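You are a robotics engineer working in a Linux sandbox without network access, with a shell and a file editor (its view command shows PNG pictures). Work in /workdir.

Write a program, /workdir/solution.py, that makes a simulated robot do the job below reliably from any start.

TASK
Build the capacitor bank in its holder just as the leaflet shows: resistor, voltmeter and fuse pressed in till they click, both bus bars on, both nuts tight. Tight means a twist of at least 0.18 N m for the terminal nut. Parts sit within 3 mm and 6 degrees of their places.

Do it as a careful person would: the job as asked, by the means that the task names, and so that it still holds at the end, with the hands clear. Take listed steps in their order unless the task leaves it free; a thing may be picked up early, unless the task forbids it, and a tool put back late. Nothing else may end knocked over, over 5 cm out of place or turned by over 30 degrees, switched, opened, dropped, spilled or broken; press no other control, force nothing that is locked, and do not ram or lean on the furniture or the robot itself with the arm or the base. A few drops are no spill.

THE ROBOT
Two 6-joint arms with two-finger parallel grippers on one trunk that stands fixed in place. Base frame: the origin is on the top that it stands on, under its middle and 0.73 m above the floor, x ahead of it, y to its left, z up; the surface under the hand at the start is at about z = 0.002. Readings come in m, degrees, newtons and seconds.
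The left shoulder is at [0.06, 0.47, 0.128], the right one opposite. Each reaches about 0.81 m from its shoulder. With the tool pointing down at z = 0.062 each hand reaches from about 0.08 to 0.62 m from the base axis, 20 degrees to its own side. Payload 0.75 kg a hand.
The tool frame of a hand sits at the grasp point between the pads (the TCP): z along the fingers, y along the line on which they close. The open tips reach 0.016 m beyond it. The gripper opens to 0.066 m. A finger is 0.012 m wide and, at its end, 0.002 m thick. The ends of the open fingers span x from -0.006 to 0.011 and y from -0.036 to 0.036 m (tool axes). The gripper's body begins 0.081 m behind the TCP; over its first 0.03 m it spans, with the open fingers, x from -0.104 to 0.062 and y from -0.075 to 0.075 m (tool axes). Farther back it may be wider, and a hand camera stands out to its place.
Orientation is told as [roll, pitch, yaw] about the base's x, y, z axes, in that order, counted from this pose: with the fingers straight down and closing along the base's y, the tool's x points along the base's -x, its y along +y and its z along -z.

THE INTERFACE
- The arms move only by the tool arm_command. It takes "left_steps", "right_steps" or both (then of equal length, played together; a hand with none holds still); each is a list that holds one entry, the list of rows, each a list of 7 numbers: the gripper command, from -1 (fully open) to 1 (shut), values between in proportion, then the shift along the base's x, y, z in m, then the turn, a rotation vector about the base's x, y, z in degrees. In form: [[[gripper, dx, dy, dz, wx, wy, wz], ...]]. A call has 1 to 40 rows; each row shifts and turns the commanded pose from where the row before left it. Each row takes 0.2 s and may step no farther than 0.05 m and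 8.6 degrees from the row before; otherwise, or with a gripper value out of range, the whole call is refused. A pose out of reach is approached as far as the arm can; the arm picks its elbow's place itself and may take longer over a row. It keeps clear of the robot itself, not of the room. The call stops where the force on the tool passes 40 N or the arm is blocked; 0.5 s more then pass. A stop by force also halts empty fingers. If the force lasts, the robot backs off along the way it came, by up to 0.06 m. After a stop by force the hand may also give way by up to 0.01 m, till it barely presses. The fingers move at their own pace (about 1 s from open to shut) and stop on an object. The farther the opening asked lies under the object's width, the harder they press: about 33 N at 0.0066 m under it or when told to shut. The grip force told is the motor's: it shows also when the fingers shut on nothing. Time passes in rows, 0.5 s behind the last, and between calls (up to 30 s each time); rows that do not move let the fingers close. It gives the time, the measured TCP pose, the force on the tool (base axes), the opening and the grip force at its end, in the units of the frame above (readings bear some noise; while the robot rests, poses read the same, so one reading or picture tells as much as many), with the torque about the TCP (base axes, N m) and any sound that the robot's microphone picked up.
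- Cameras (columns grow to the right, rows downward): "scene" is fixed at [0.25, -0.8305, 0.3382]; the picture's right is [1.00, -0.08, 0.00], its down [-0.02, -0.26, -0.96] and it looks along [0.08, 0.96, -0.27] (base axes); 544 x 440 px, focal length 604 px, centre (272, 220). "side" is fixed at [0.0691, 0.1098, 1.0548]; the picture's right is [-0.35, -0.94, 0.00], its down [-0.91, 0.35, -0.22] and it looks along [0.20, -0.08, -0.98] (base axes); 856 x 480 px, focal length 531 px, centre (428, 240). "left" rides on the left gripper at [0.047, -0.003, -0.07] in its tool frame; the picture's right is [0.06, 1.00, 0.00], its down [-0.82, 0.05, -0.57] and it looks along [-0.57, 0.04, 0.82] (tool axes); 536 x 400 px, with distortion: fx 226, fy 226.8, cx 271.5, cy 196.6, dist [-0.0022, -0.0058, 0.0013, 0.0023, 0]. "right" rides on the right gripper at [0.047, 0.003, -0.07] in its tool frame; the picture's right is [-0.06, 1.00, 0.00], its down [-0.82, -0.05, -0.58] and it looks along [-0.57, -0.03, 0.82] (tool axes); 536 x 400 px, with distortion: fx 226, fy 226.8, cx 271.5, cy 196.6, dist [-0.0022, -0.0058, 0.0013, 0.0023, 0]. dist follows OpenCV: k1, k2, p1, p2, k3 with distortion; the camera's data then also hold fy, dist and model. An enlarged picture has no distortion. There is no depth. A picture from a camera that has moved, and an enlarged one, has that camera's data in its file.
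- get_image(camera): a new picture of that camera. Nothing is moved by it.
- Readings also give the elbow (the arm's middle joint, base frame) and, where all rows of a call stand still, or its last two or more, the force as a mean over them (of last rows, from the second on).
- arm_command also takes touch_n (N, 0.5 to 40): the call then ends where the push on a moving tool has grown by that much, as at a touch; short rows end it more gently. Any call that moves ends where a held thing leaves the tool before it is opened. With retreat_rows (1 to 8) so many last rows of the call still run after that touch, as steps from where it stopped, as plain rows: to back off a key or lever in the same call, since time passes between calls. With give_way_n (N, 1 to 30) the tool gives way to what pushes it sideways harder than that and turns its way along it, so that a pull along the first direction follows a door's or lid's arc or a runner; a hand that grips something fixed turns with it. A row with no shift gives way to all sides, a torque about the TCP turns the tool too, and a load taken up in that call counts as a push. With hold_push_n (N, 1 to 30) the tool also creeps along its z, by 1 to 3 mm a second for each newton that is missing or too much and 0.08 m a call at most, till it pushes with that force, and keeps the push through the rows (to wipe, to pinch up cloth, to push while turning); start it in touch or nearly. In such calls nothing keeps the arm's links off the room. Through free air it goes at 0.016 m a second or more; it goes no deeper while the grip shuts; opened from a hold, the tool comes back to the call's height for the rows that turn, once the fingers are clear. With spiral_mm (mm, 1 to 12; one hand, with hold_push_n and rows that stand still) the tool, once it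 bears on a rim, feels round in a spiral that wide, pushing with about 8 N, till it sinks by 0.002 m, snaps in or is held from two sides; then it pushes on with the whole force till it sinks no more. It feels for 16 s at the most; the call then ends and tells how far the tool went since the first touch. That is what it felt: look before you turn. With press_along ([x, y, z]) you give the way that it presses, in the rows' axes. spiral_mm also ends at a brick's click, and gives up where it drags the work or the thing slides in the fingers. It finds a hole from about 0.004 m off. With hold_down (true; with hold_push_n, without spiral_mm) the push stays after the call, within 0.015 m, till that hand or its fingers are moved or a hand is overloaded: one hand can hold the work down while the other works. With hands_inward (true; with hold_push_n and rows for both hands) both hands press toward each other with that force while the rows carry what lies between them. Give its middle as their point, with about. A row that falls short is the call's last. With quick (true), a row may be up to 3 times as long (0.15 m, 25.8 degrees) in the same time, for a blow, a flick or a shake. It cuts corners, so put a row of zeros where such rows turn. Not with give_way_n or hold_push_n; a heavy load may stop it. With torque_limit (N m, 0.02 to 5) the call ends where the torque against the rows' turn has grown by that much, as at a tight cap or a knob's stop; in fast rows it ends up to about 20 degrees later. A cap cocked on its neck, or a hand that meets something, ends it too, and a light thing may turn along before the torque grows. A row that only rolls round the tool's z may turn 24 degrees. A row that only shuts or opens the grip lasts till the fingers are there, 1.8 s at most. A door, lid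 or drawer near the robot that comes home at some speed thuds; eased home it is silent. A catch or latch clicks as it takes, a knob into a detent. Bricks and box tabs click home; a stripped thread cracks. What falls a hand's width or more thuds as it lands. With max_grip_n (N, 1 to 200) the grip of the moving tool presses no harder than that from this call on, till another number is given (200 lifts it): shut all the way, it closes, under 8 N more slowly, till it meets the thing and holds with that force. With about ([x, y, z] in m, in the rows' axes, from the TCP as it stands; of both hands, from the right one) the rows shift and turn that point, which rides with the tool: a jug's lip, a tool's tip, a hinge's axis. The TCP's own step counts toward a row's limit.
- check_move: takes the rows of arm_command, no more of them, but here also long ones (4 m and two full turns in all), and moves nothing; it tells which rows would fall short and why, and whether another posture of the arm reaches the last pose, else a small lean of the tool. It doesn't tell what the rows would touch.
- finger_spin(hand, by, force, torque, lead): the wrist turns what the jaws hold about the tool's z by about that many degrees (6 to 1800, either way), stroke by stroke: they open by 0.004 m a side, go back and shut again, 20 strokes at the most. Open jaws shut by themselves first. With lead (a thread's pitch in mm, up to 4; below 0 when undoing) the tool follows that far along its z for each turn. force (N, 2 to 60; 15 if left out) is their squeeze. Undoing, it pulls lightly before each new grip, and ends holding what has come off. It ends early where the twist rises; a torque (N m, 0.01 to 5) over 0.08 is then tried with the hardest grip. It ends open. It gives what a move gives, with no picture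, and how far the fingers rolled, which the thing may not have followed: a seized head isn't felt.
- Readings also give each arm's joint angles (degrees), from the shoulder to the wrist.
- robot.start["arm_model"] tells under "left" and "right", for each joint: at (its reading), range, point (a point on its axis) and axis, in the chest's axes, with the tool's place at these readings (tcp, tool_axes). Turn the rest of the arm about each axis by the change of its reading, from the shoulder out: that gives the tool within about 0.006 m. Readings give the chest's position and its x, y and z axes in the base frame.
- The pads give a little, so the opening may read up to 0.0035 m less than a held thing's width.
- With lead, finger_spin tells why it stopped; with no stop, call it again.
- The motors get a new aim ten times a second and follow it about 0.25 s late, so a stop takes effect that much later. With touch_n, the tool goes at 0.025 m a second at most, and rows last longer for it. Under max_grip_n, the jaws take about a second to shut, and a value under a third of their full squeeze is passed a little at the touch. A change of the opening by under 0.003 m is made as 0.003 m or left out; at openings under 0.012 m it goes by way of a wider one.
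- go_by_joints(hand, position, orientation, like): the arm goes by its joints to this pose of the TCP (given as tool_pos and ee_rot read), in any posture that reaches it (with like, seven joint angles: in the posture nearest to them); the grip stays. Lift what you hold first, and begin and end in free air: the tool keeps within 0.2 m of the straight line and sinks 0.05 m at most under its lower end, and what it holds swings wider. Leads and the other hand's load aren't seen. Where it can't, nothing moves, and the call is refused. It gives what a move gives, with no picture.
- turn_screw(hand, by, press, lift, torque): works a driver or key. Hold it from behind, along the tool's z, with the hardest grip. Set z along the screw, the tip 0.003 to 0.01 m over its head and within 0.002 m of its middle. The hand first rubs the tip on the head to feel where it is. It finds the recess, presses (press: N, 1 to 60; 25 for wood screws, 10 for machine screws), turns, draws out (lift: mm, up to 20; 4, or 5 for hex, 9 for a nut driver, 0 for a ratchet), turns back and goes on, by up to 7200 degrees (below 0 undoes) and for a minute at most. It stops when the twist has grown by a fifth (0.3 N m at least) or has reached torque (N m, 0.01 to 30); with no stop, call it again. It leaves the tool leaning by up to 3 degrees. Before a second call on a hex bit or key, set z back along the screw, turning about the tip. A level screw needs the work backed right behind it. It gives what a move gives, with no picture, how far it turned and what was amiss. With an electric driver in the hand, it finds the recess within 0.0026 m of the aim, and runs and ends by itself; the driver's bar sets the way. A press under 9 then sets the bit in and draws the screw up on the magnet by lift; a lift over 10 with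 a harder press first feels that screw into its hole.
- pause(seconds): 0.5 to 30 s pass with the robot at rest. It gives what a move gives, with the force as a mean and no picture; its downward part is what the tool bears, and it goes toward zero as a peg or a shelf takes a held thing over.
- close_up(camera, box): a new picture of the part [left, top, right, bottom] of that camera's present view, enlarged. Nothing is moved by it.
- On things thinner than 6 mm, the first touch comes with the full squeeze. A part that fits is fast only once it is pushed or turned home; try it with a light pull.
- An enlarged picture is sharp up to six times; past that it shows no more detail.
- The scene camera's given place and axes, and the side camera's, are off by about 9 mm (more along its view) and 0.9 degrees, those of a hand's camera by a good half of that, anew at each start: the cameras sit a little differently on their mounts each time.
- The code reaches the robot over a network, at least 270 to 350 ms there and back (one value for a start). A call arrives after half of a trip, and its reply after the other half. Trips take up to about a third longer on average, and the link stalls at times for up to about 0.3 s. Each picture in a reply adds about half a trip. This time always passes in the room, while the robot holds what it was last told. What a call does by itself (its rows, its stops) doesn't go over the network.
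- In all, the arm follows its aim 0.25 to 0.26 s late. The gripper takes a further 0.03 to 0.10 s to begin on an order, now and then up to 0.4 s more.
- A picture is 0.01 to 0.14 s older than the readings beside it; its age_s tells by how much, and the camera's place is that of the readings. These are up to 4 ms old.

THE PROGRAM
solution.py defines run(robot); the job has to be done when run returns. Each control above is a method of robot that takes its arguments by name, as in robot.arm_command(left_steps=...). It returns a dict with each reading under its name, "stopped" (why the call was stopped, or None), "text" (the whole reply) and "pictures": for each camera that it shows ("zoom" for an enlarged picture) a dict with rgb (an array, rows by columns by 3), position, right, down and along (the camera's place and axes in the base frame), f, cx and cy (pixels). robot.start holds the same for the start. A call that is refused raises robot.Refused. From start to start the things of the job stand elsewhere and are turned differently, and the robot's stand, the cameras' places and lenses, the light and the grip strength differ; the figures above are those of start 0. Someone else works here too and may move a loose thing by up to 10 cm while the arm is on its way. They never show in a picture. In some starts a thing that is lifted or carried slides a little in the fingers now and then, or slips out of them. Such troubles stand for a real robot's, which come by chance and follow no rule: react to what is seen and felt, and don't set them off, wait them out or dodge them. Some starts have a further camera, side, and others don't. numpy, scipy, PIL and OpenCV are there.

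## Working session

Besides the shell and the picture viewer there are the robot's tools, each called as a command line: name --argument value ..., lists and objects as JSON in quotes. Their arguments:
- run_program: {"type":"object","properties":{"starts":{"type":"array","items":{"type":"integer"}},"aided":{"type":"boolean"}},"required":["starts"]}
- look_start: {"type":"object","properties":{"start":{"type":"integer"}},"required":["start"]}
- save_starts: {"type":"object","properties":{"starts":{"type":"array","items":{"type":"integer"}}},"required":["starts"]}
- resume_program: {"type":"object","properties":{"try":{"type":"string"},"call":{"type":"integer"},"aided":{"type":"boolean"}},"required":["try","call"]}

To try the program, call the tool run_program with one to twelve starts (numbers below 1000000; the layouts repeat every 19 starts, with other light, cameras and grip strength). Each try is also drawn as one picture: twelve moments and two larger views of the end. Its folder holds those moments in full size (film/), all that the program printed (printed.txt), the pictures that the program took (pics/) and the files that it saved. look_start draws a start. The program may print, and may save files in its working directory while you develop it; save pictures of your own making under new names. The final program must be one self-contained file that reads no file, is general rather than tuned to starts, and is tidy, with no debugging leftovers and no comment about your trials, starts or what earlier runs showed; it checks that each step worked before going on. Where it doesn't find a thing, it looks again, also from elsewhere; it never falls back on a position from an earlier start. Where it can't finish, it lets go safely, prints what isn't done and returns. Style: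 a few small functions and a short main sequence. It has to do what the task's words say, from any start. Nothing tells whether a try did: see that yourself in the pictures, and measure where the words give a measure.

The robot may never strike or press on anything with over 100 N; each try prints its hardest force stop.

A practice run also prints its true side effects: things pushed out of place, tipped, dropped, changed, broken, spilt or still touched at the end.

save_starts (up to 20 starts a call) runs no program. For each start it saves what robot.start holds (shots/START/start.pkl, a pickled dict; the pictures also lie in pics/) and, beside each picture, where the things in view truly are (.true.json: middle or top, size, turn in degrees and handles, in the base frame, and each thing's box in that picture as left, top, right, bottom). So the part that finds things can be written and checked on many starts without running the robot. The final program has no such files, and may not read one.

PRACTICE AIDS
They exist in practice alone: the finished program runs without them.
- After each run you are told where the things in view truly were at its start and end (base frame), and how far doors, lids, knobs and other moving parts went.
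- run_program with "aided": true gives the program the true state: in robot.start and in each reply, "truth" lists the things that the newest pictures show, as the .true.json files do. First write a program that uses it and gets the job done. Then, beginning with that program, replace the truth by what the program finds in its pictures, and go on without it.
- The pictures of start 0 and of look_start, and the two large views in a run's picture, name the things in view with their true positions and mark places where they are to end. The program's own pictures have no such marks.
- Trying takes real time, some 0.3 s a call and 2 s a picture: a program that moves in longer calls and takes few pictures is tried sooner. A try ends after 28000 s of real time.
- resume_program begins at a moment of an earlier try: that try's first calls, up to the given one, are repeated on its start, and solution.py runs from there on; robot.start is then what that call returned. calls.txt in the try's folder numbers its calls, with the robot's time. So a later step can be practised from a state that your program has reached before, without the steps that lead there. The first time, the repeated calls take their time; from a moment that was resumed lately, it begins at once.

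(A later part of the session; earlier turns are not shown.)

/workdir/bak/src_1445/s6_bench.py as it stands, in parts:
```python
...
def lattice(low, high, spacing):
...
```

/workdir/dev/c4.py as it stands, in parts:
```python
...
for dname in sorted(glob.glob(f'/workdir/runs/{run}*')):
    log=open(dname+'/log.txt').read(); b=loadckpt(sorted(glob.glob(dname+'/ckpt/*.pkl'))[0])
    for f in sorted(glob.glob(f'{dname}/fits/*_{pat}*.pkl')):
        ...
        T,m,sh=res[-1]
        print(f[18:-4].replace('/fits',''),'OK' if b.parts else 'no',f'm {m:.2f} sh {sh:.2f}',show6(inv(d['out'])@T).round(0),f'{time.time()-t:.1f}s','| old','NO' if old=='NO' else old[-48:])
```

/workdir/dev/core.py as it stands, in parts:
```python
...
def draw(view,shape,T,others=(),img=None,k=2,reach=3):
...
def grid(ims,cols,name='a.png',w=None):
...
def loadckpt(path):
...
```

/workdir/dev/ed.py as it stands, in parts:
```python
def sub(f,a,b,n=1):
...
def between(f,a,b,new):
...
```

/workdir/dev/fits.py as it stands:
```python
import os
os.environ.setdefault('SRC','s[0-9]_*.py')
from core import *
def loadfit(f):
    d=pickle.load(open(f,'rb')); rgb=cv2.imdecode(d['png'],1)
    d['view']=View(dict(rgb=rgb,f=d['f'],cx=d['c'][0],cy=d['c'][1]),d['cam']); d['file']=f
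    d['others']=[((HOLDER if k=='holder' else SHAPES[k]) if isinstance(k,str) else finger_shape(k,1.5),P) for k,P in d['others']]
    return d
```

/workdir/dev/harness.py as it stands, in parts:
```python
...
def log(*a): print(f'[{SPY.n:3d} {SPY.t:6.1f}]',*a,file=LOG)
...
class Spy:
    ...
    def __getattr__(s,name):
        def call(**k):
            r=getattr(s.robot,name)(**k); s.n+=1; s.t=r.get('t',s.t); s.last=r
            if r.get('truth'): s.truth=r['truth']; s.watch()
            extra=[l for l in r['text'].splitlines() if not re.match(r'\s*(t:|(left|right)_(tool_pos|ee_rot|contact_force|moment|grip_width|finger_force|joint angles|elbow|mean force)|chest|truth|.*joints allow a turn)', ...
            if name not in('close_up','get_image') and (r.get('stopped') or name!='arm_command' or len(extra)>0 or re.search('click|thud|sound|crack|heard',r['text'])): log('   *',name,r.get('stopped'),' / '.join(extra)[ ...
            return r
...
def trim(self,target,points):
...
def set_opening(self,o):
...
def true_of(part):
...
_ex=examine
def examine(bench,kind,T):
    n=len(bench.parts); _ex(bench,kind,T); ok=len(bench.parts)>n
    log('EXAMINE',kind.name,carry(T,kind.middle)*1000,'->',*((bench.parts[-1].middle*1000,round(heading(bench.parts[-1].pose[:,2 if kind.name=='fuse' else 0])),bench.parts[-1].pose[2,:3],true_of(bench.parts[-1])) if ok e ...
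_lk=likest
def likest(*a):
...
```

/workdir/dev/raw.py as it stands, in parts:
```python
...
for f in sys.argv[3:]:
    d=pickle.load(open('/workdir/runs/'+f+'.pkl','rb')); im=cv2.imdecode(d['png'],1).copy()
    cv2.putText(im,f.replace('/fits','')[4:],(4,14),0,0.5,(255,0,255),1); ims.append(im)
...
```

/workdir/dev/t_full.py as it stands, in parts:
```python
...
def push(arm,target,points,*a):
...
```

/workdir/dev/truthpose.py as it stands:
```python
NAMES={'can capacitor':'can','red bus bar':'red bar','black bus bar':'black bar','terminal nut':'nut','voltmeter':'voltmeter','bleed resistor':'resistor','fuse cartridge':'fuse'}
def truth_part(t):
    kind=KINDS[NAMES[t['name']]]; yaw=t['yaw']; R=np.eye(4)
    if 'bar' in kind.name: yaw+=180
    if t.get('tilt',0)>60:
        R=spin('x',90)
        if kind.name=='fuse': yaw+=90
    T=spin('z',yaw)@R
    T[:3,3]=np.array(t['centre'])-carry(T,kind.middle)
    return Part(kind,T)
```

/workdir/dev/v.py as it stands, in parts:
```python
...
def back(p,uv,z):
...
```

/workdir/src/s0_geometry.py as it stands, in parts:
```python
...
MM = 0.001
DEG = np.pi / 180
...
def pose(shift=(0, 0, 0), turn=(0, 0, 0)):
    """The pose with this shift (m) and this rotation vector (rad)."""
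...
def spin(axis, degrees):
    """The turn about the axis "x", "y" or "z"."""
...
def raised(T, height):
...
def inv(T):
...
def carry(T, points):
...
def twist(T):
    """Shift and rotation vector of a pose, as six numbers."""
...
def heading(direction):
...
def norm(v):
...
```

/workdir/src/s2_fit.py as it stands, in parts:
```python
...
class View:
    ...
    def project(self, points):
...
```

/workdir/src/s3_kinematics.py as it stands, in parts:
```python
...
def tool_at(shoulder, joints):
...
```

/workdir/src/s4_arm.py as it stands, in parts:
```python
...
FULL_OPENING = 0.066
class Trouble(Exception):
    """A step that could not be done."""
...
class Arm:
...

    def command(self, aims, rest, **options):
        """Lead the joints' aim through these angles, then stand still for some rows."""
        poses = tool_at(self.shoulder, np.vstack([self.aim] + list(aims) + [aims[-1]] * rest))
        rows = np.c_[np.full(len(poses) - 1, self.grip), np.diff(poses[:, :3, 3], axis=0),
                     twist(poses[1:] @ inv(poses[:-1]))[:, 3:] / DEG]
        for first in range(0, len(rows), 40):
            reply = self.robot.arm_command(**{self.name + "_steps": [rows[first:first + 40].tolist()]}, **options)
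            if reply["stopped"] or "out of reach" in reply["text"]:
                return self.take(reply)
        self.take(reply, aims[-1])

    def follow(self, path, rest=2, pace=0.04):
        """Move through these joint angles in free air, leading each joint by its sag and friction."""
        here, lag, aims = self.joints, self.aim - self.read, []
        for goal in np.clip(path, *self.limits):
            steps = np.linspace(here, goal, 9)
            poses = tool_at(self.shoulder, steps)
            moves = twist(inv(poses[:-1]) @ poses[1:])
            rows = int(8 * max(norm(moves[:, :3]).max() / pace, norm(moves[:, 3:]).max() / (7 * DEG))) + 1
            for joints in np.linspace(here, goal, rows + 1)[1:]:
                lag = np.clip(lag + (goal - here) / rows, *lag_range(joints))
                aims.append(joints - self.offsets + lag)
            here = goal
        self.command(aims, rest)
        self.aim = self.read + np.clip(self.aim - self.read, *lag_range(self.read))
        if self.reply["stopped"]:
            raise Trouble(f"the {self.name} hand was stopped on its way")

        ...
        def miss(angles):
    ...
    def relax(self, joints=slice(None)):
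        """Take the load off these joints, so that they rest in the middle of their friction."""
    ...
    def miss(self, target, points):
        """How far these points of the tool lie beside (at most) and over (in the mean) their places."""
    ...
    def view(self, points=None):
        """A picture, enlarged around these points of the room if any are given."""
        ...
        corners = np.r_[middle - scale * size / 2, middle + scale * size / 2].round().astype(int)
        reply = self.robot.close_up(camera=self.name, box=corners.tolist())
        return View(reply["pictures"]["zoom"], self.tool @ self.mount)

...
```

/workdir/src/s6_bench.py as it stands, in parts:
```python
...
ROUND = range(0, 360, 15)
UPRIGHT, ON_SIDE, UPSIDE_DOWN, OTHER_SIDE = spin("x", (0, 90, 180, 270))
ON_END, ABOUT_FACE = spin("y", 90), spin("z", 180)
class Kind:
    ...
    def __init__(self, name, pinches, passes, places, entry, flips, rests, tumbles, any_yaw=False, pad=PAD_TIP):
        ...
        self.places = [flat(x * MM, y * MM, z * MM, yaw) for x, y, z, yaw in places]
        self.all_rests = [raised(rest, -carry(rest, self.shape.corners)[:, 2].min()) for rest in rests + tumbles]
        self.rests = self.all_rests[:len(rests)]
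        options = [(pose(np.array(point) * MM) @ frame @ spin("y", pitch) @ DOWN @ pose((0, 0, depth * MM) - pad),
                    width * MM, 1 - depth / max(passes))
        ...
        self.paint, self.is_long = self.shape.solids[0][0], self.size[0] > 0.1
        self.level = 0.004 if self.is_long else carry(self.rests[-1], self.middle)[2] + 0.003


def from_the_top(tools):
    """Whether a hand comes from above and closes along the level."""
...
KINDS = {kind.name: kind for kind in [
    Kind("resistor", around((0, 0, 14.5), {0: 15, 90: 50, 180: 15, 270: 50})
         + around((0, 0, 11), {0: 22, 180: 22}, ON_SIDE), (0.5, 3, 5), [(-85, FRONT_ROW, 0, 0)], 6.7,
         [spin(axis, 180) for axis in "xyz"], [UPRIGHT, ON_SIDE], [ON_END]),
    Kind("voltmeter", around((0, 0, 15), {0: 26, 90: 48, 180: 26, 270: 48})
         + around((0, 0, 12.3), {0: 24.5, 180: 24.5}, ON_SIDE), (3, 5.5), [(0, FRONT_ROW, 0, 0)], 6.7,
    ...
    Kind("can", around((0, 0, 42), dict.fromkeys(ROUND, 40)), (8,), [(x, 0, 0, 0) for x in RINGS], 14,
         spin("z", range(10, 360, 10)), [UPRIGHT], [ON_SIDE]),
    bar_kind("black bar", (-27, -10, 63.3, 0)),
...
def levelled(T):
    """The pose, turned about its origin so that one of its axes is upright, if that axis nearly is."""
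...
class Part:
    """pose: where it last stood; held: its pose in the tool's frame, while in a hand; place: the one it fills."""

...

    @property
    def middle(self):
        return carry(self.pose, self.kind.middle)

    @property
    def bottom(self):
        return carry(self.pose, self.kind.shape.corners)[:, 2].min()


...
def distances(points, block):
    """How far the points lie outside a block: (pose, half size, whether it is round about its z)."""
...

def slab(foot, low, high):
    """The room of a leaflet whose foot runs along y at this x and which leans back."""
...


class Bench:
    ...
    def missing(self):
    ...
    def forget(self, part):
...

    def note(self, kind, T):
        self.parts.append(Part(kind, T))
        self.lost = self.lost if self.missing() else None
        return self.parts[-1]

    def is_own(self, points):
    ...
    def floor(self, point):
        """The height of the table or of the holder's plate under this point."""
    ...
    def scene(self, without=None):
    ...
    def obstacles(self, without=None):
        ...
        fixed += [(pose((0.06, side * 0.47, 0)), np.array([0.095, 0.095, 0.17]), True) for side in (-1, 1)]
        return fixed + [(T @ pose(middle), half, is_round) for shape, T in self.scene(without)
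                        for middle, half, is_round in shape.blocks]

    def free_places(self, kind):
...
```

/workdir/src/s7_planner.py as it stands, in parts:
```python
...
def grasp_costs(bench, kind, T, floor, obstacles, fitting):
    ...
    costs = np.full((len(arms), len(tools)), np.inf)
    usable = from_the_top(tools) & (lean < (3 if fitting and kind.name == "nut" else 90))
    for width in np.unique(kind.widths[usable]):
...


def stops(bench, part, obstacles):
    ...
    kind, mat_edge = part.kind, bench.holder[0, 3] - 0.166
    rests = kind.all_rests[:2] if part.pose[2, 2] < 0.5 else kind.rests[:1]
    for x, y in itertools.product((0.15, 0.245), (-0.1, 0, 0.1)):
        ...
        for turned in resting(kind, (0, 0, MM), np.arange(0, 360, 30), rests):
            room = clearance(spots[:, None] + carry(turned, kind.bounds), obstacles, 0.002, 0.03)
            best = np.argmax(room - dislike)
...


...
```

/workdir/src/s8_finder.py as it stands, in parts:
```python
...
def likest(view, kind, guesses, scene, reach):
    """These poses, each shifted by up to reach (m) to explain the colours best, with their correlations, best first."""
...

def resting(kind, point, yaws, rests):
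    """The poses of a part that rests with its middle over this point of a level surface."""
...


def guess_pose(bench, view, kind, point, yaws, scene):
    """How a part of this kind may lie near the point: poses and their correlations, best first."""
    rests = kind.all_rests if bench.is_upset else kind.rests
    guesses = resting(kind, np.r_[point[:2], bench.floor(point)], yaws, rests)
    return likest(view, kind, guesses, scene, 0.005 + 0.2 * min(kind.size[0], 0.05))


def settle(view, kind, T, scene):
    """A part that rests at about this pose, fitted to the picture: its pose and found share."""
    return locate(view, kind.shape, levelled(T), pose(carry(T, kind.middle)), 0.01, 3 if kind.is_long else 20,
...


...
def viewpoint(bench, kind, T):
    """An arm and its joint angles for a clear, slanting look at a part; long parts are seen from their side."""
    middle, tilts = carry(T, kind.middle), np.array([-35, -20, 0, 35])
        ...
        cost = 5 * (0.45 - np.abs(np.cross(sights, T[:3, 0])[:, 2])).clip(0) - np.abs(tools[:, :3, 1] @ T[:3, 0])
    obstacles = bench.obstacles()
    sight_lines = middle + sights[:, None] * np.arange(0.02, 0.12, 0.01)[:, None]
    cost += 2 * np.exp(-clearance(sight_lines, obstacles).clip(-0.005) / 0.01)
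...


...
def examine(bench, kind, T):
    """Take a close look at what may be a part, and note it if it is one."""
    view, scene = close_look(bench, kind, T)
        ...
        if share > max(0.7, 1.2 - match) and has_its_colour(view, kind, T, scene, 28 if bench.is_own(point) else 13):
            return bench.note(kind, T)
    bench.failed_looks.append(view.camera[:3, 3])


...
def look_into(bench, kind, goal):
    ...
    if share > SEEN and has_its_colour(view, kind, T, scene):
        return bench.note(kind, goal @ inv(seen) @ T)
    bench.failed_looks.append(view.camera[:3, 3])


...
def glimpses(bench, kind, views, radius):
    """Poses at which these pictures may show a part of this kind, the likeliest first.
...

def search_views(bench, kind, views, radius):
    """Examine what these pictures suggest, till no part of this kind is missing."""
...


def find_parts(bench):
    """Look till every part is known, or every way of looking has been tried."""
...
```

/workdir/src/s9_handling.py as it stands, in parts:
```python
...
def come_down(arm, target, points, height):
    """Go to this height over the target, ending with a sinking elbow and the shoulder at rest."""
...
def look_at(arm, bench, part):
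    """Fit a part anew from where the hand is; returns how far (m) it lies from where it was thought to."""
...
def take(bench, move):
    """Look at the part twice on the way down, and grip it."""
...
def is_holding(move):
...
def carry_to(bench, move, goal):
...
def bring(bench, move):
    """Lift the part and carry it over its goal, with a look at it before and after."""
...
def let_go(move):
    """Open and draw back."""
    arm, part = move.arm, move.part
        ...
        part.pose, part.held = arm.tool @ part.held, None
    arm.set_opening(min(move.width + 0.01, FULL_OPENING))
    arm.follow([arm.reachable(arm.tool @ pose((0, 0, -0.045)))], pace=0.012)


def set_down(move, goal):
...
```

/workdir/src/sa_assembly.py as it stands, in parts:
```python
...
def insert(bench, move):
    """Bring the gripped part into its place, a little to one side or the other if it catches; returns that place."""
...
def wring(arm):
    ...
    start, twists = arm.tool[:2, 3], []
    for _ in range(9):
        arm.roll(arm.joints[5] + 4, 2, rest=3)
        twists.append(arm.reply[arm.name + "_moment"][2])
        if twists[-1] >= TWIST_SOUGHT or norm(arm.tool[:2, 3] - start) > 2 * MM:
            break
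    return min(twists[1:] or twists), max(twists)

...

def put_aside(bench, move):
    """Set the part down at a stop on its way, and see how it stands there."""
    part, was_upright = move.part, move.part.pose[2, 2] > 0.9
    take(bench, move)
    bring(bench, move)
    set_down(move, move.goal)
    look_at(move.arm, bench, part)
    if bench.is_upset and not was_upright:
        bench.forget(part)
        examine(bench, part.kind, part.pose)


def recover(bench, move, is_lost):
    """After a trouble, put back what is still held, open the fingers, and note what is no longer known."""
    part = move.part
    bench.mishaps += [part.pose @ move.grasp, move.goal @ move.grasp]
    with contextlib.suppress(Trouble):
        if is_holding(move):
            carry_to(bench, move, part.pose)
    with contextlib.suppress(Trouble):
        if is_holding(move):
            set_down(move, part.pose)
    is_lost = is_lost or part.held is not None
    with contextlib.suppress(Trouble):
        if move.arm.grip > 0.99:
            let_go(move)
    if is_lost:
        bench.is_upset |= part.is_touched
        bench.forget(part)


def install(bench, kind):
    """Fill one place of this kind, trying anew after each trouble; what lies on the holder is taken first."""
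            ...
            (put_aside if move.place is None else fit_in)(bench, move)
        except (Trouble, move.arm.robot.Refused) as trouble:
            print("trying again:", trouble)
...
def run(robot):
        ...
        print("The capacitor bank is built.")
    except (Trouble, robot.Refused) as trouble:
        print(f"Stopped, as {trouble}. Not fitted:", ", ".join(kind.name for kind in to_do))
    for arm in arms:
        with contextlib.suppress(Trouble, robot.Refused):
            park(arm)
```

View /workdir/pics/a.png

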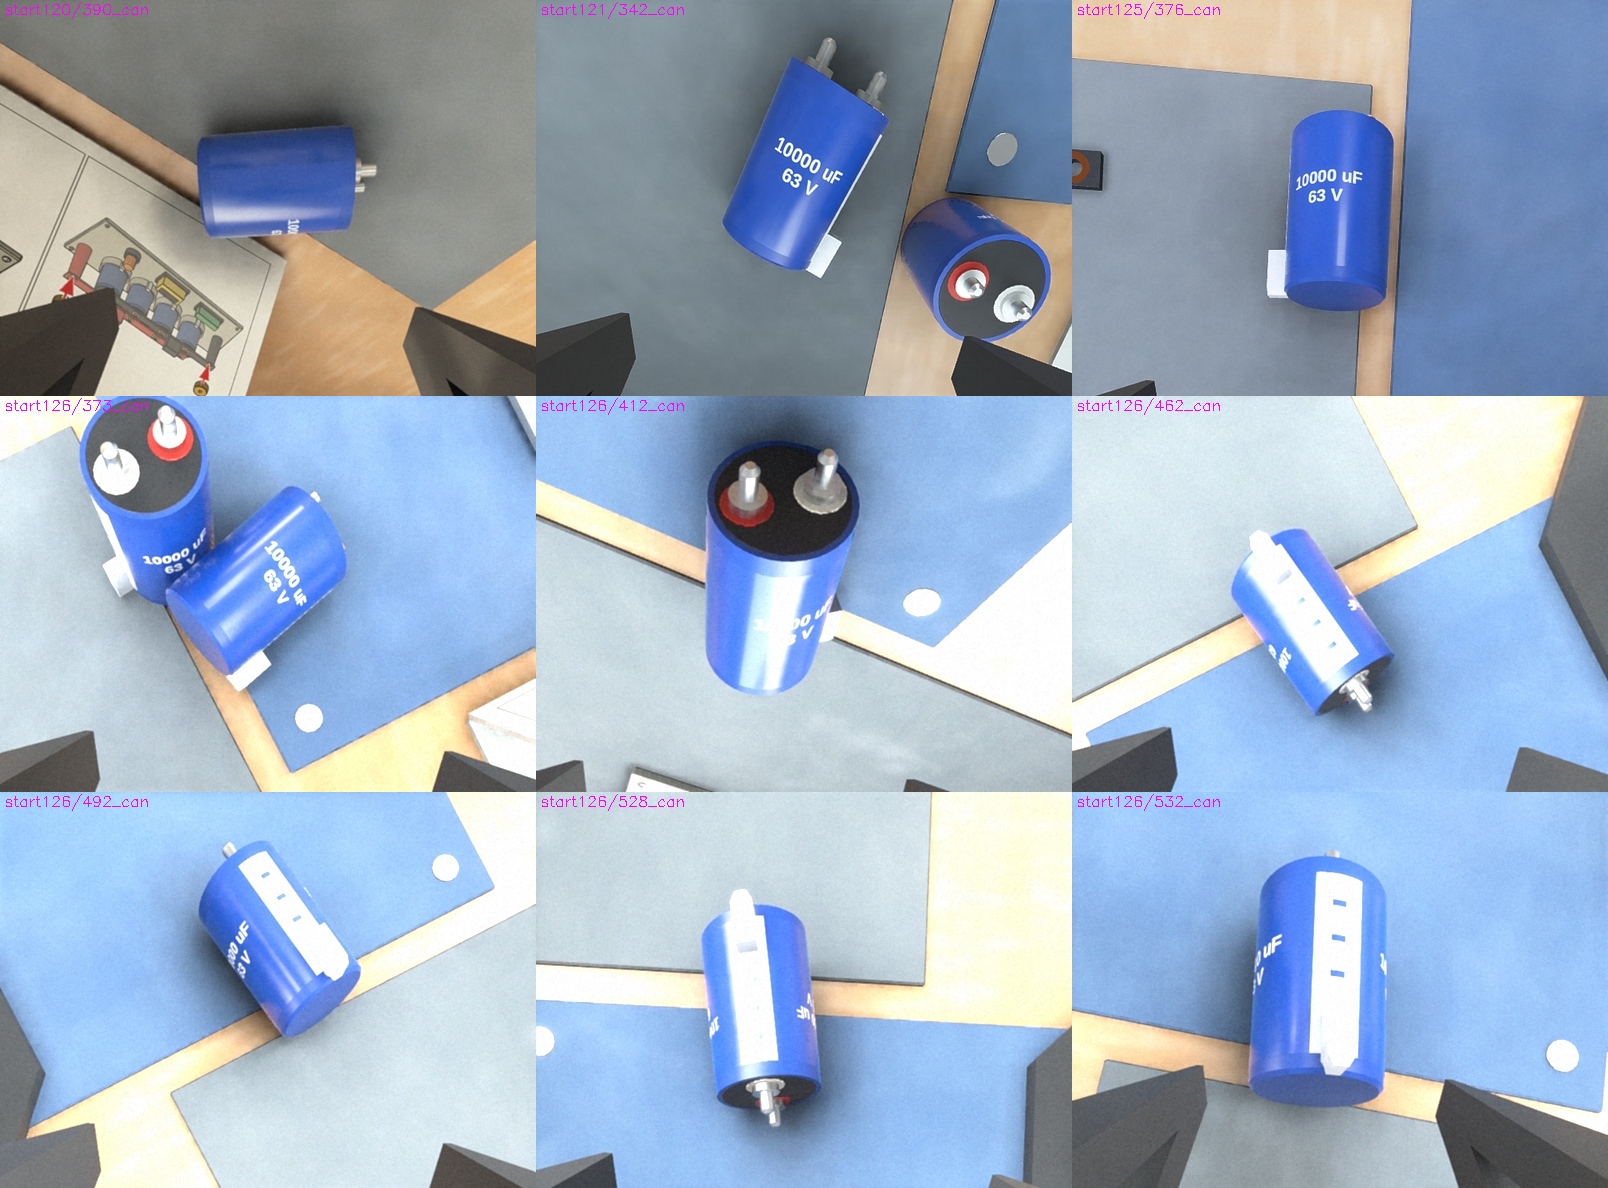

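```bash
cd /workdir; python3 dev/sheet.py 2 600 runs/027_start127/pics/35[79]_zoom.png runs/027_start127/pics/362_zoom.png runs/027_start127/pics/351_zoom.png; grep -h "MOVE fuse" runs/025_*/log.txt runs/027_*/log.txt | grep -v None | cut -c14-120
```

```text
MOVE fuse cost 1.6 right lean -1>0 width 18 from [245.1 -99.3  18.7] to [ 314.  -125.2   10. ] place 0
MOVE fuse cost 7.2 right lean 50>-40 width 18 from [150.3   2.5   9.9] to [314.7 -29.7  10. ] place 0
MOVE fuse cost 1.6 right lean 1>0 width 18 from [ 225.2 -140.1   16.8] to [ 309.7 -126.2   10. ] place 0
MOVE fuse cost 7.8 right lean 50>-40 width 18 from [ 149.9 -103.5    9.6] to [ 313.3 -128.4   10. ] place 0
MOVE fuse cost 7.2 left lean 50>-40 width 18 from [149.7   1.1   9. ] to [ 311.3 -122.3   10. ] place 0
MOVE fuse cost 1.6 right lean 0>0 width 18 from [244.6 -98.9  17.9] to [314.8 -76.1  10. ] place 0
MOVE fuse cost 1.6 right lean -1>0 width 18 from [245.6 -99.8  18.9] to [ 314.7 -123.6   10. ] place 0
MOVE fuse cost 1.6 right lean -1>0 width 18 from [245.  -99.2  18.3] to [ 316.1 -224.9   10. ] place 0
MOVE fuse cost 1.9 right lean -1>0 width 18 from [247.9  37.3  18.3] to [310.4 -73.5  10. ] place 0
MOVE fuse cost 7.3 right lean 50>-40 width 18 from [ 234.1 -140.4   12.9] to [310.4 -73.5  10. ] place 0
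MOVE fuse cost 7.3 right lean 50>-40 width 18 from [161.3 -87.8  10.2] to [ 317.8 -122.8   10. ] place 0
MOVE fuse cost 7.9 right lean 51>-40 width 18 from [237.1 -60.5  14.3] to [304.9 -26.4  10. ] place 0
MOVE fuse cost 1.6 right lean -1>0 width 18 from [ 255.  -130.1   20.2] to [315.  -24.5  10. ] place 0
MOVE fuse cost 1.6 right lean 0>0 width 18 from [ 253.4 -131.3   19.7] to [315.  -24.5  10. ] place 0
MOVE fuse cost 1.6 right lean -1>0 width 18 from [ 245.  -100.1   17.8] to [ 309.8 -124.4   10. ] place 0
MOVE fuse cost 9.3 right lean 50>-40 width 18 from [ 225.5 -109.2   11.8] to [312.2 -25.1  10. ] place 0
MOVE fuse cost 7.6 right lean 49>-40 width 18 from [ 181.  -139.5    9.3] to [ 313.5 -128.7   10. ] place 0
MOVE fuse cost 1.6 right lean 1>0 width 18 from [245.6 -99.6  20.3] to [304.  -24.5  10. ] place 0
MOVE fuse cost 6.8 right lean 48>-40 width 18 from [151.4 -98.3   8.6] to [307.9 -24.5  10. ] place 0
MOVE fuse cost 7.2 right lean 51>-40 width 18 from [ 261.1 -142.3   12.6] to [305.3 -27.3  10. ] place 0
MOVE fuse cost 13.2 right lean -41>50 width 18 from [ 552.3 -195.2   12.8] to [314.7 -20.5  10. ] place 0
MOVE fuse cost 17.2 right lean -40>50 width 18 from [ 555.3 -194.6    9.2] to [314.7 -20.5  10. ] place 0
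MOVE fuse cost 25.9 right lean -41>50 width 18 from [ 559.1 -197.    12.4] to [314.7 -20.5  10. ] place 0
```

View /workdir/pics/a.png

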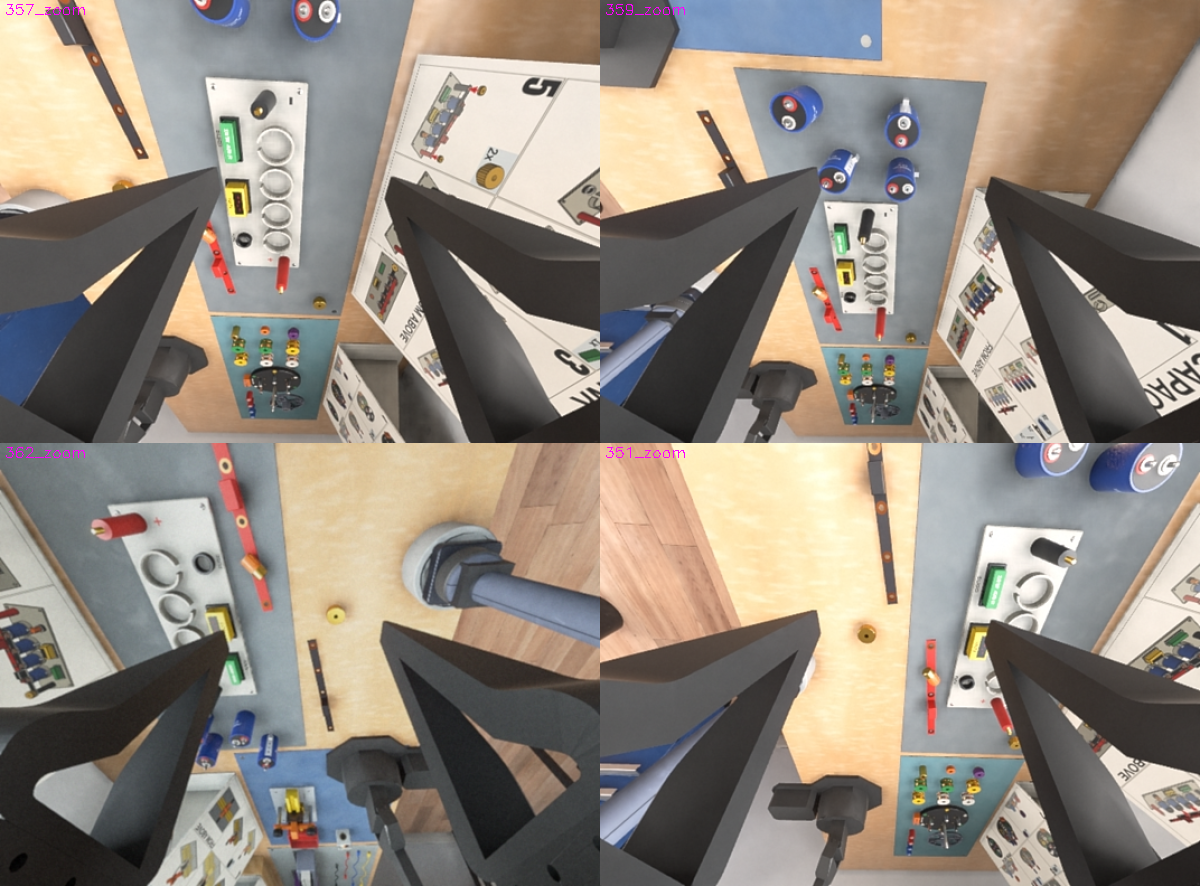

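```bash
cd /workdir; cat dev/ed.py; cat dev/pl.py | head -40
```

```text
def sub(f,a,b,n=1):
    f='/workdir/'+f; s=open(f).read(); assert a in s,(f,a); open(f,'w').write(s.replace(a,b) if n==0 else s.replace(a,b,n))
def between(f,a,b,new):
    f='/workdir/'+f; s=open(f).read(); i=s.index(a); j=s.index(b,i) if b else len(s); open(f,'w').write(s[:i]+new+s[j:])
import os,time
os.environ['SRC']='s[0-9]_*.py'
import core
from core import *
exec(open('/workdir/dev/truthpose.py').read())
from l2 import things
HH=pickle.load(open('/workdir/dev/HH.pkl','rb'))
def A(n,y):
    a=Arm.__new__(Arm); a.name=n; a.shoulder=np.array([.06,y,.128]); a.offsets=np.zeros(6); return a
arms=[A('left',.47),A('right',-.47)]
def bench_of(s):
    H=HH[s]; b=Bench(arms,flat(H[0,3],H[1,3],PLATE_TOP,heading(H[:,0])))
    b.parts=[truth_part(t) for t in things(s) if t['name'] in NAMES]
    return b
def lean(T): return round(np.degrees(np.arccos(min(1,-T[2,2])))*(1 if T[2,0]<0 else -1))
if __name__=='__main__':
  for s in map(int,sys.argv[1:]):
    b=bench_of(s); out=[]; t0=time.time(); n=0
    for name,kind in KINDS.items():
        for _ in kind.places:
            ps=[p for p in b.parts if p.kind is kind and p.place is None]
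            if not ps: out.append(name+' MISSING'); continue
            m=min((plan(b,p) for p in ps),key=lambda m:m.cost); n+=len(ps); p=m.part; txt=f'{name[:3]} {m.cost:.1f}:'
            for k in range(5):
                if not np.isfinite(m.cost): break
                c=clearance(carry(p.pose@m.grasp,hand_points(approach_opening(m.width))),b.obstacles(p),p.bottom)
                txt+=f' {m.arm.name[0].upper()}{"w" if kind.is_long and m.width>.02 else ""}{lean(p.pose@m.grasp)}>{lean(m.goal@m.grasp)}'+(f'(c{c*1000:.0f})' if c<.008 else '')
                p.pose,p.place=m.goal,m.place
                if m.place is not None: break
                m=plan(b,p); n+=1
            out.append(txt)
    print(s,f'{(time.time()-t0)/n:.1f}s',' | '.join(out),flush=True)
```

```bash
cd /workdir; cat > /tmp/e1.py <<'E'
import sys; sys.path.insert(0,'/workdir/dev')
from ed import *
# arm: rows are split, refusals become troubles
between('src/s4_arm.py','    def command(self, aims, rest, **options):','    def follow(','''    def call(self, control, **arguments):
        try:
            return getattr(self.robot, control)(**arguments)
        except self.robot.Refused as refusal:
            raise Trouble(f"the robot refused a call ({refusal})")

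    def command(self, aims, rest, **options):
        """Lead the joints' aim through these angles, then stand still for some rows."""
        poses = tool_at(self.shoulder, np.vstack([self.aim] + list(aims) + [aims[-1]] * rest))
        shifts, turns = np.diff(poses[:, :3, 3], axis=0), twist(poses[1:] @ inv(poses[:-1]))[:, 3:] / DEG
        pieces = np.maximum(norm(shifts) / 0.048, norm(turns) / np.where(norm(shifts) < 1e-7, 23, 8.4)).astype(int) + 1
        rows = [[self.grip, *step] for step in np.repeat(np.c_[shifts, turns] / pieces[:, None], pieces, 0).tolist()]
        for first in range(0, len(rows), 40):
            reply = self.call("arm_command", **{self.name + "_steps": [rows[first:first + 40]]}, **options)
            if reply["stopped"] or "out of reach" in reply["text"]:
                return self.take(reply)
        self.take(reply, aims[-1])

''')
sub('src/s4_arm.py','self.robot.close_up(camera=self.name','self.call("close_up", camera=self.name')
# kinds
sub('src/s6_bench.py','''        self.all_rests = [raised(rest, -carry(rest, self.shape.corners)[:, 2].min()) for rest in rests + tumbles]
        self.rests = self.all_rests[:len(rests)]
''','''        self.rests, self.tumbles = rests, tumbles
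''')
sub('src/s6_bench.py','''        self.level = 0.004 if self.is_long else carry(self.rests[-1], self.middle)[2] + 0.003
''','''        self.level = 0.004 if self.is_long else np.ptp(carry(rests[-1], self.shape.corners)[:, 2]) / 2 + 0.003

    def resting(self, rest, point, yaws):
        """The poses of the part when it rests this way up, with its middle over a point of a level surface."""
        poses = spin("z", yaws) @ rest
        poses[:, :3, 3] += point - carry(poses, self.middle) * (1, 1, 0)
        return raised(poses, point[2] - carry(poses[0], self.shape.corners)[:, 2].min())
''')
sub('src/s6_bench.py','''spin("z", range(10, 360, 10)), [UPRIGHT], [ON_SIDE]),''','''[*spin("z", range(10, 360, 10)), *(pose((0, 0, -10.5 * MM)) @ UPSIDE_DOWN @ spin("z", ROUND))],
         [UPRIGHT], [ON_END, OTHER_SIDE]),''')
sub('src/s6_bench.py','''    @property
    def bottom(self):''','''    @property
    def is_upright(self):
        return self.pose[2, 2] > 0.9

    @property
    def bottom(self):''')
sub('src/s6_bench.py','''    def note(self, kind, T):
        self.parts.append(Part(kind, T))
        self.lost = self.lost if self.missing() else None
        return self.parts[-1]
''','''    def note(self, part):
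        self.parts.append(part)
        self.lost = self.lost if self.missing() else None
        return part
''')
# planner
between('src/s7_planner.py','    rests = kind.all_rests[:2]','            room = clearance','''    rests = [UPRIGHT] + [levelled(part.pose)] * (not part.is_upright) + [ON_SIDE] * int(part.pose[2, 2] < -0.9)
    for x, y in itertools.product((0.15, 0.245), (-0.1, 0, 0.1)):
        spots = lattice((x - 0.03, y - 0.04, 0), (x + 0.03, y + 0.04, 0), 0.011)
        dislike = 0.2 * norm(spots - (x, y, 0)) + 0.02 * (np.abs(spots[:, 0] - mat_edge) < 0.02)
        for turned in np.vstack([kind.resting(rest, (0, 0, MM), range(0, 360, 30)) for rest in rests]):
''')
sub('src/s7_planner.py','''    usable = from_the_top(tools) & (lean < (3 if fitting and kind.name == "nut" else 90))''','''    usable = from_the_top(tools) & (lean < (90 if not fitting else 3 if kind.name == "nut" else 45))''')
# finder
between('src/s8_finder.py','def resting(kind','def settle(','''def guess_pose(bench, view, kind, point, yaws, scene):
    """How a part of this kind may lie near the point: poses and their correlations, best first."""
    point = np.r_[point[:2], bench.floor(point)]
    guesses = np.vstack([kind.resting(rest, point, yaws[:1] if kind.any_yaw and abs(rest[2, 2]) > 0.9 else yaws)
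                         for rest in kind.rests + kind.tumbles * bench.is_upset])
    return likest(view, kind, guesses, scene, 0.005 + 0.2 * min(kind.size[0], 0.05))


''')
sub('src/s8_finder.py','''    """An arm and its joint angles for a clear, slanting look at a part; long parts are seen from their side."""''','''    """An arm and its joint angles for a clear, slanting look at a part: at a bar's side, or at a lying can's end."""''')
sub('src/s8_finder.py','''    obstacles = bench.obstacles()
    sight_lines''','''    elif kind.name == "can" and abs(T[2, 2]) < 0.5:
        cost = 5 * (0.55 - np.abs(sights @ T[:3, 2])).clip(0)
    obstacles = bench.obstacles()
    sight_lines''')
sub('src/s8_finder.py','''    """Take a close look at what may be a part, and note it if it is one."""''','''    """Take a close look at what may be a part, and return it if it is one."""''')
sub('src/s8_finder.py','''            return bench.note(kind, T)
''','''            return Part(kind, T)
''')
sub('src/s8_finder.py','''        return bench.note(kind, goal @ inv(seen) @ T)''','''        return bench.note(Part(kind, goal @ inv(seen) @ T))''')
between('src/s8_finder.py','def search_views(','def find_parts(','''def identify(bench, kind, T):
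    """Note the part that lies at about this pose, if there is one; a fallen one gets a second look."""
    with contextlib.suppress(Trouble):
        part = examine(bench, kind, T)
        if part and bench.is_upset and not part.is_upright:
            part = examine(bench, kind, part.pose) or part
        if part:
            bench.note(part)


def search_views(bench, kind, views, radius):
    """Examine what these pictures suggest, till no part of this kind is missing."""
    tried = []
    for T in glimpses(bench, kind, views, radius):
        middle = carry(T, kind.middle)
        known = [distances(middle, block) < 0.003 for block in blocks(bench.scene()[1:])]
        if kind in bench.missing() and not any(known + [norm(middle - point) < 0.015 for point in tried]):
            tried.append(middle)
            identify(bench, kind, T)


''')
sub('src/s6_bench.py','''        return fixed + [(T @ pose(middle), half, is_round) for shape, T in self.scene(without)
                        for middle, half, is_round in shape.blocks]
''','''        return fixed + blocks(self.scene(without))
''')
sub('src/s6_bench.py','''def slab(foot''','''def blocks(scene):
    return [(T @ pose(middle), half, is_round) for shape, T in scene for middle, half, is_round in shape.blocks]


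def slab(foot''')
# handling
sub('src/s9_handling.py','''    for _ in range(9):
        beside, over = arm.miss(target, points)
        if -2 * MM < over - height < 1.5 * MM and beside < within:
            return
        arm.trim(raised(target, max(min(over, height), over - 0.004, height - MM)), points)
''','''    short = 0
    for _ in range(9):
        beside, over = arm.miss(target, points)
        if short > 0.01 or -2 * MM < over - height < 1.5 * MM and beside < within:
            break
        short = max(short + arm.trim(raised(target, max(min(over, height), over - 0.004, height - MM)), points), 0)
''')
sub('src/s9_handling.py','''    arm.set_opening(min(move.width + 0.01, FULL_OPENING))
    arm.follow(''','''    if arm.opening > 0.003:
        arm.set_opening(min(move.width + 0.01, FULL_OPENING))
    arm.follow(''')
sub('src/s9_handling.py','''    """Open and draw back."""''','''    """Open the fingers, unless they are shut on nothing, and draw back."""''')
open('/workdir/src/s9_handling.py','a').write('''

def put_back(bench, move):
    """Lower the part onto the spot that it came from, feeling for the table, since it may have slid far."""
    arm, part = move.arm, move.part
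    target, points = part.pose @ inv(part.held), carry(part.held, part.kind.bounds)
    arm.relax()
    if arm.miss(target, points)[0] > 0.025 or arm.miss(target, points)[1] > 0.04:
        carry_to(bench, move, part.pose)
        come_down(arm, target, points, 0.03)
    push(arm, target, points, 0.007, 0.0035)
''')
between('src/sa_assembly.py','def put_aside(','def install(','''def put_aside(bench, move):
    """Set the part down at a stop on its way, and see how it stands there."""
    part, has_fallen = move.part, bench.is_upset and not move.part.is_upright
    take(bench, move)
    bring(bench, move)
    set_down(move, move.goal)
    look_at(move.arm, bench, part)
    if has_fallen:
        bench.forget(part)
        identify(bench, part.kind, part.pose)


def recover(bench, move, is_lost):
    """After a trouble, put back what is still held, let go, and note what is no longer known."""
    part = move.part
    bench.mishaps += [part.pose @ move.grasp, move.goal @ move.grasp]
    is_lost = is_lost or part.held is not None
    with contextlib.suppress(Trouble):
        if is_holding(move):
            put_back(bench, move)
    with contextlib.suppress(Trouble):
        if move.arm.grip > 0.99:
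            let_go(move)
    if is_lost:
        bench.is_upset |= part.is_touched
        bench.forget(part)


''')
sub('src/sa_assembly.py','except (Trouble, move.arm.robot.Refused) as trouble','except Trouble as trouble')
sub('src/sa_assembly.py','except (Trouble, robot.Refused) as trouble','except Trouble as trouble')
sub('src/sa_assembly.py','contextlib.suppress(Trouble, robot.Refused)','contextlib.suppress(Trouble)')
sub('dev/t_full.py',"""    n=len(bench.parts); _ex(bench,kind,T); ok=len(bench.parts)>n
    log('EXAMINE',kind.name,carry(T,kind.middle)*1000,'->',*((bench.parts[-1].middle*1000,round(heading(bench.parts[-1].pose[:,2 if kind.name=='fuse' else 0])),bench.parts[-1].pose[2,:3],true_of(bench.parts[-1])) if ok else ['NO']))
""","""    p=_ex(bench,kind,T)
    log('EXAMINE',kind.name,carry(T,kind.middle)*1000,'->',*((p.middle*1000,round(heading(p.pose[:,2 if kind.name in('fuse','can') and abs(p.pose[2,2])<.5 else 0])),p.pose[2,:3],true_of(p)) if p else ['NO'])); return p
""")
sub('dev/harness.py',"|chest|truth|.*joints allow a turn)","|chest|truth|.*joints allow a turn|.*stops so far)")
E
python3 /tmp/e1.py && grep -n "all_rests\|resting(" src/*.py; grep -h "stops so far" runs/027_start128/log.txt | head -2 | cut -c1-300
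```

```text
[360  708.3]    * arm_command stopped in row 2 (left hand): the force on the tool passed its limit at 40 N (the readings are from after the stop); the commanded pose is now the measured one stops so far: 1, the hardest at 40 N / stopped in row 2 (left hand): the force on the tool passed its limit at
[361  709.5]    * arm_command None stops so far: 1, the hardest at 40 NTraceback (most recent call last):
  File "/tmp/e1.py", line 178, in <module>
    sub('dev/t_full.py',"""    n=len(bench.parts); _ex(bench,kind,T); ok=len(bench.parts)>n
    ~~~^^^^^^^^^^^^^^^^^^^^^^^^^^^^^^^^^^^^^^^^^^^^^^^^^^^^^^^^^^^^^^^^^^^^^^^^^^^^^^^^^^^^
        log('EXAMINE',kind.name,carry(T,kind.middle)*1000,'->',*((bench.parts[-1].middle*1000,round(heading(bench.parts[-1].pose[:,2 if kind.name=='fuse' else 0])),bench.parts[-1].pose[2,:3],true_of(bench.parts[-1])) if ok else ['NO']))
        ^^^^^^^^^^^^^^^^^^^^^^^^^^^^^^^^^^^^^^^^^^^^^^^^^^^^^^^^^^^^^^^^^^^^^^^^^^^^^^^^^^^^^^^^^^^^^^^^^^^^^^^^^^^^^^^^^^^^^^^^^^^^^^^^^^^^^^^^^^^^^^^^^^^^^^^^^^^^^^^^^^^^^^^^^^^^^^^^^^^^^^^^^^^^^^^^^^^^^^^^^^^^^^^^^^^^^^^^^^^^^^^^^^^^
    ""","""    p=_ex(bench,kind,T)
    ^^^^^^^^^^^^^^^^^^^^^^^^^^^^^^
        log('EXAMINE',kind.name,carry(T,kind.middle)*1000,'->',*((p.middle*1000,round(heading(p.pose[:,2 if kind.name in('fuse','can') and abs(p.pose[2,2])<.5 else 0])),p.pose[2,:3],true_of(p)) if p else ['NO'])); return p
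        ^^^^^^^^^^^^^^^^^^^^^^^^^^^^^^^^^^^^^^^^^^^^^^^^^^^^^^^^^^^^^^^^^^^^^^^^^^^^^^^^^^^^^^^^^^^^^^^^^^^^^^^^^^^^^^^^^^^^^^^^^^^^^^^^^^^^^^^^^^^^^^^^^^^^^^^^^^^^^^^^^^^^^^^^^^^^^^^^^^^^^^^^^^^^^^^^^^^^^^^^^^^^^^^^^^^^^^
    """)
    ^^^^
  File "/workdir/dev/ed.py", line 2, in sub
    f='/workdir/'+f; s=open(f).read(); assert a in s,(f,a); open(f,'w').write(s.replace(a,b) if n==0 else s.replace(a,b,n))
                                              ^^^^^^
AssertionError: ('/workdir/dev/t_full.py', "    n=len(bench.parts); _ex(bench,kind,T); ok=len(bench.parts)>n\n    log('EXAMINE',kind.name,carry(T,kind.middle)*1000,'->',*((bench.parts[-1].middle*1000,round(heading(bench.parts[-1].pose[:,2 if kind.name=='fuse' else 0])),bench.parts[-1].pose[2,:3],true_of(bench.parts[-1])) if ok else ['NO']))\n")
```

```bash
cd /workdir; grep -n "_ex(bench" dev/*.py | cut -c1-80; cat > /tmp/e2.py <<'E'
import sys,glob; sys.path.insert(0,'/workdir/dev')
from ed import *
f=[g for g in ('dev/harness.py','dev/t_full.py') if '_ex(bench' in open('/workdir/'+g).read()][0]
between(f,"    n=len(bench.parts); _ex(","_lk=likest","""    p=_ex(bench,kind,T)
    log('EXAMINE',kind.name,carry(T,kind.middle)*1000,'->',*((p.middle*1000,round(heading(p.pose[:,2 if kind.name in('fuse','can') and abs(p.pose[2,2])<.5 else 0])),p.pose[2,:3],true_of(p)) if p else ['NO'])); return p
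""")
sub('dev/harness.py',"|chest|truth|.*joints allow a turn)","|chest|truth|.*joints allow a turn|.*stops so far)")
E
python3 /tmp/e2.py; wc -l dev/harness.py dev/t_full.py; grep -n "all_rests\|resting(" src/*.py
cat > dev/c5.py <<'E'
# examine on logged pictures of fallen cans
os_=__import__('os'); os_.environ['SRC']='s*_*.py'
from fits import *
import core,time,re
ims=[]
for f in sys.argv[1:]:
    dname='/workdir/runs/'+f.split('/')[0]; b=loadckpt(sorted(glob.glob(dname+'/ckpt/*.pkl'))[0])
    d=loadfit('/workdir/runs/'+f.replace('/','/fits/')+'.pkl'); v=d['view']; kind=KINDS[d['name']]
    core.close_look=lambda *a:(v,d['others']); b.parts=[]; b.is_upset=True
    res=[]; _l=core.likeliest; _k=core.likest; lks=[]
    def lk(*x): r=_l(*x); res.append(r); return r
    def kk(*x): r=_k(*x); lks.append(r); return r
    core.likeliest=lk; core.likest=kk; t=time.time(); p=examine(b,kind,d['out']); core.likeliest=_l; core.likest=_k
    T,m,sh=res[-1]; other=max([mm for TT,mm in lks[-1] if TT[:3,2]@T[:3,2]<0],default=0)
    print(f,'OK' if p else 'no',f'm {m:.2f} (flipped {other:.2f}) sh {sh:.2f}',T[:3,3]*1000,T[2,:3],f'{time.time()-t:.1f}s')
    im=draw(v,kind.shape,T,d['others'],k=1); cv2.circle(im,tuple(v.project(carry(T,(0,0,.07))).astype(int).tolist()),8,(255,0,0),2); ims.append(im)
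grid(ims,4,w=400)
E
cd dev; OMP_NUM_THREADS=1 python3 c5.py 027_start120/390_can 027_start121/342_can 027_start125/376_can 027_start126/{373,412,414,460,462,490,492,528,532}_can
```

```text
dev/harness.py:82:    n=len(bench.parts); _ex(bench,kind,T); ok=len(bench.parts)
  99 dev/harness.py
  36 dev/t_full.py
 135 total
src/s6_bench.py:36:    def resting(self, rest, point, yaws):
src/s7_planner.py:42:        for turned in np.vstack([kind.resting(rest, (0, 0, MM), range(0, 360, 30)) for rest in rests]):
src/s8_finder.py:97:    guesses = np.vstack([kind.resting(rest, point, yaws[:1] if kind.any_yaw and abs(rest[2, 2]) > 0.9 else yaws)
027_start120/390_can OK m 0.82 (flipped 0.82) sh 0.78 [476.21 179.17  22.1 ] [ 0.86 -0.51 -0.03] 1.7s
027_start121/342_can OK m 0.85 (flipped 0.85) sh 0.88 [403.59 332.59  22.52] [-0.98 -0.17 -0.02] 0.9s
027_start125/376_can OK m 0.84 (flipped 0.74) sh 0.93 [309.63 279.78  23.26] [ 0.99  0.15 -0.02] 0.8s
027_start126/373_can OK m 0.54 (flipped 0.51) sh 0.83 [308.32 400.11  21.2 ] [-0.64  0.77 -0.  ] 0.9s
027_start126/412_can OK m 0.53 (flipped 0.24) sh 0.92 [309.62 400.6   20.92] [-0.89  0.46  0.01] 1.0s
027_start126/414_can OK m 0.57 (flipped 0.21) sh 0.92 [309.41 400.38  20.87] [-0.89  0.46  0.01] 0.9s
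027_start126/460_can no m 0.52 (flipped 0.40) sh 0.27 [221.46 463.75  20.05] [-0.  1. -0.] 0.9s
027_start126/462_can no m 0.42 (flipped 0.34) sh 0.27 [231.4  442.1   22.31] [ 0.18 -0.98  0.01] 1.0s
027_start126/490_can OK m 0.72 (flipped 0.46) sh 0.85 [268.36 391.3   22.13] [-0.27 -0.96  0.01] 0.9s
027_start126/492_can no m 0.58 (flipped 0.53) sh 0.25 [243.12 441.    23.02] [-0.86 -0.5  -0.02] 0.8s
027_start126/528_can OK m 0.63 (flipped 0.57) sh 0.77 [268.69 392.99  20.82] [-0.27 -0.96  0.  ] 0.9s
027_start126/532_can OK m 0.68 (flipped 0.58) sh 0.87 [267.73 391.98  21.58] [-0.18 -0.98 -0.01] 1.0s
```

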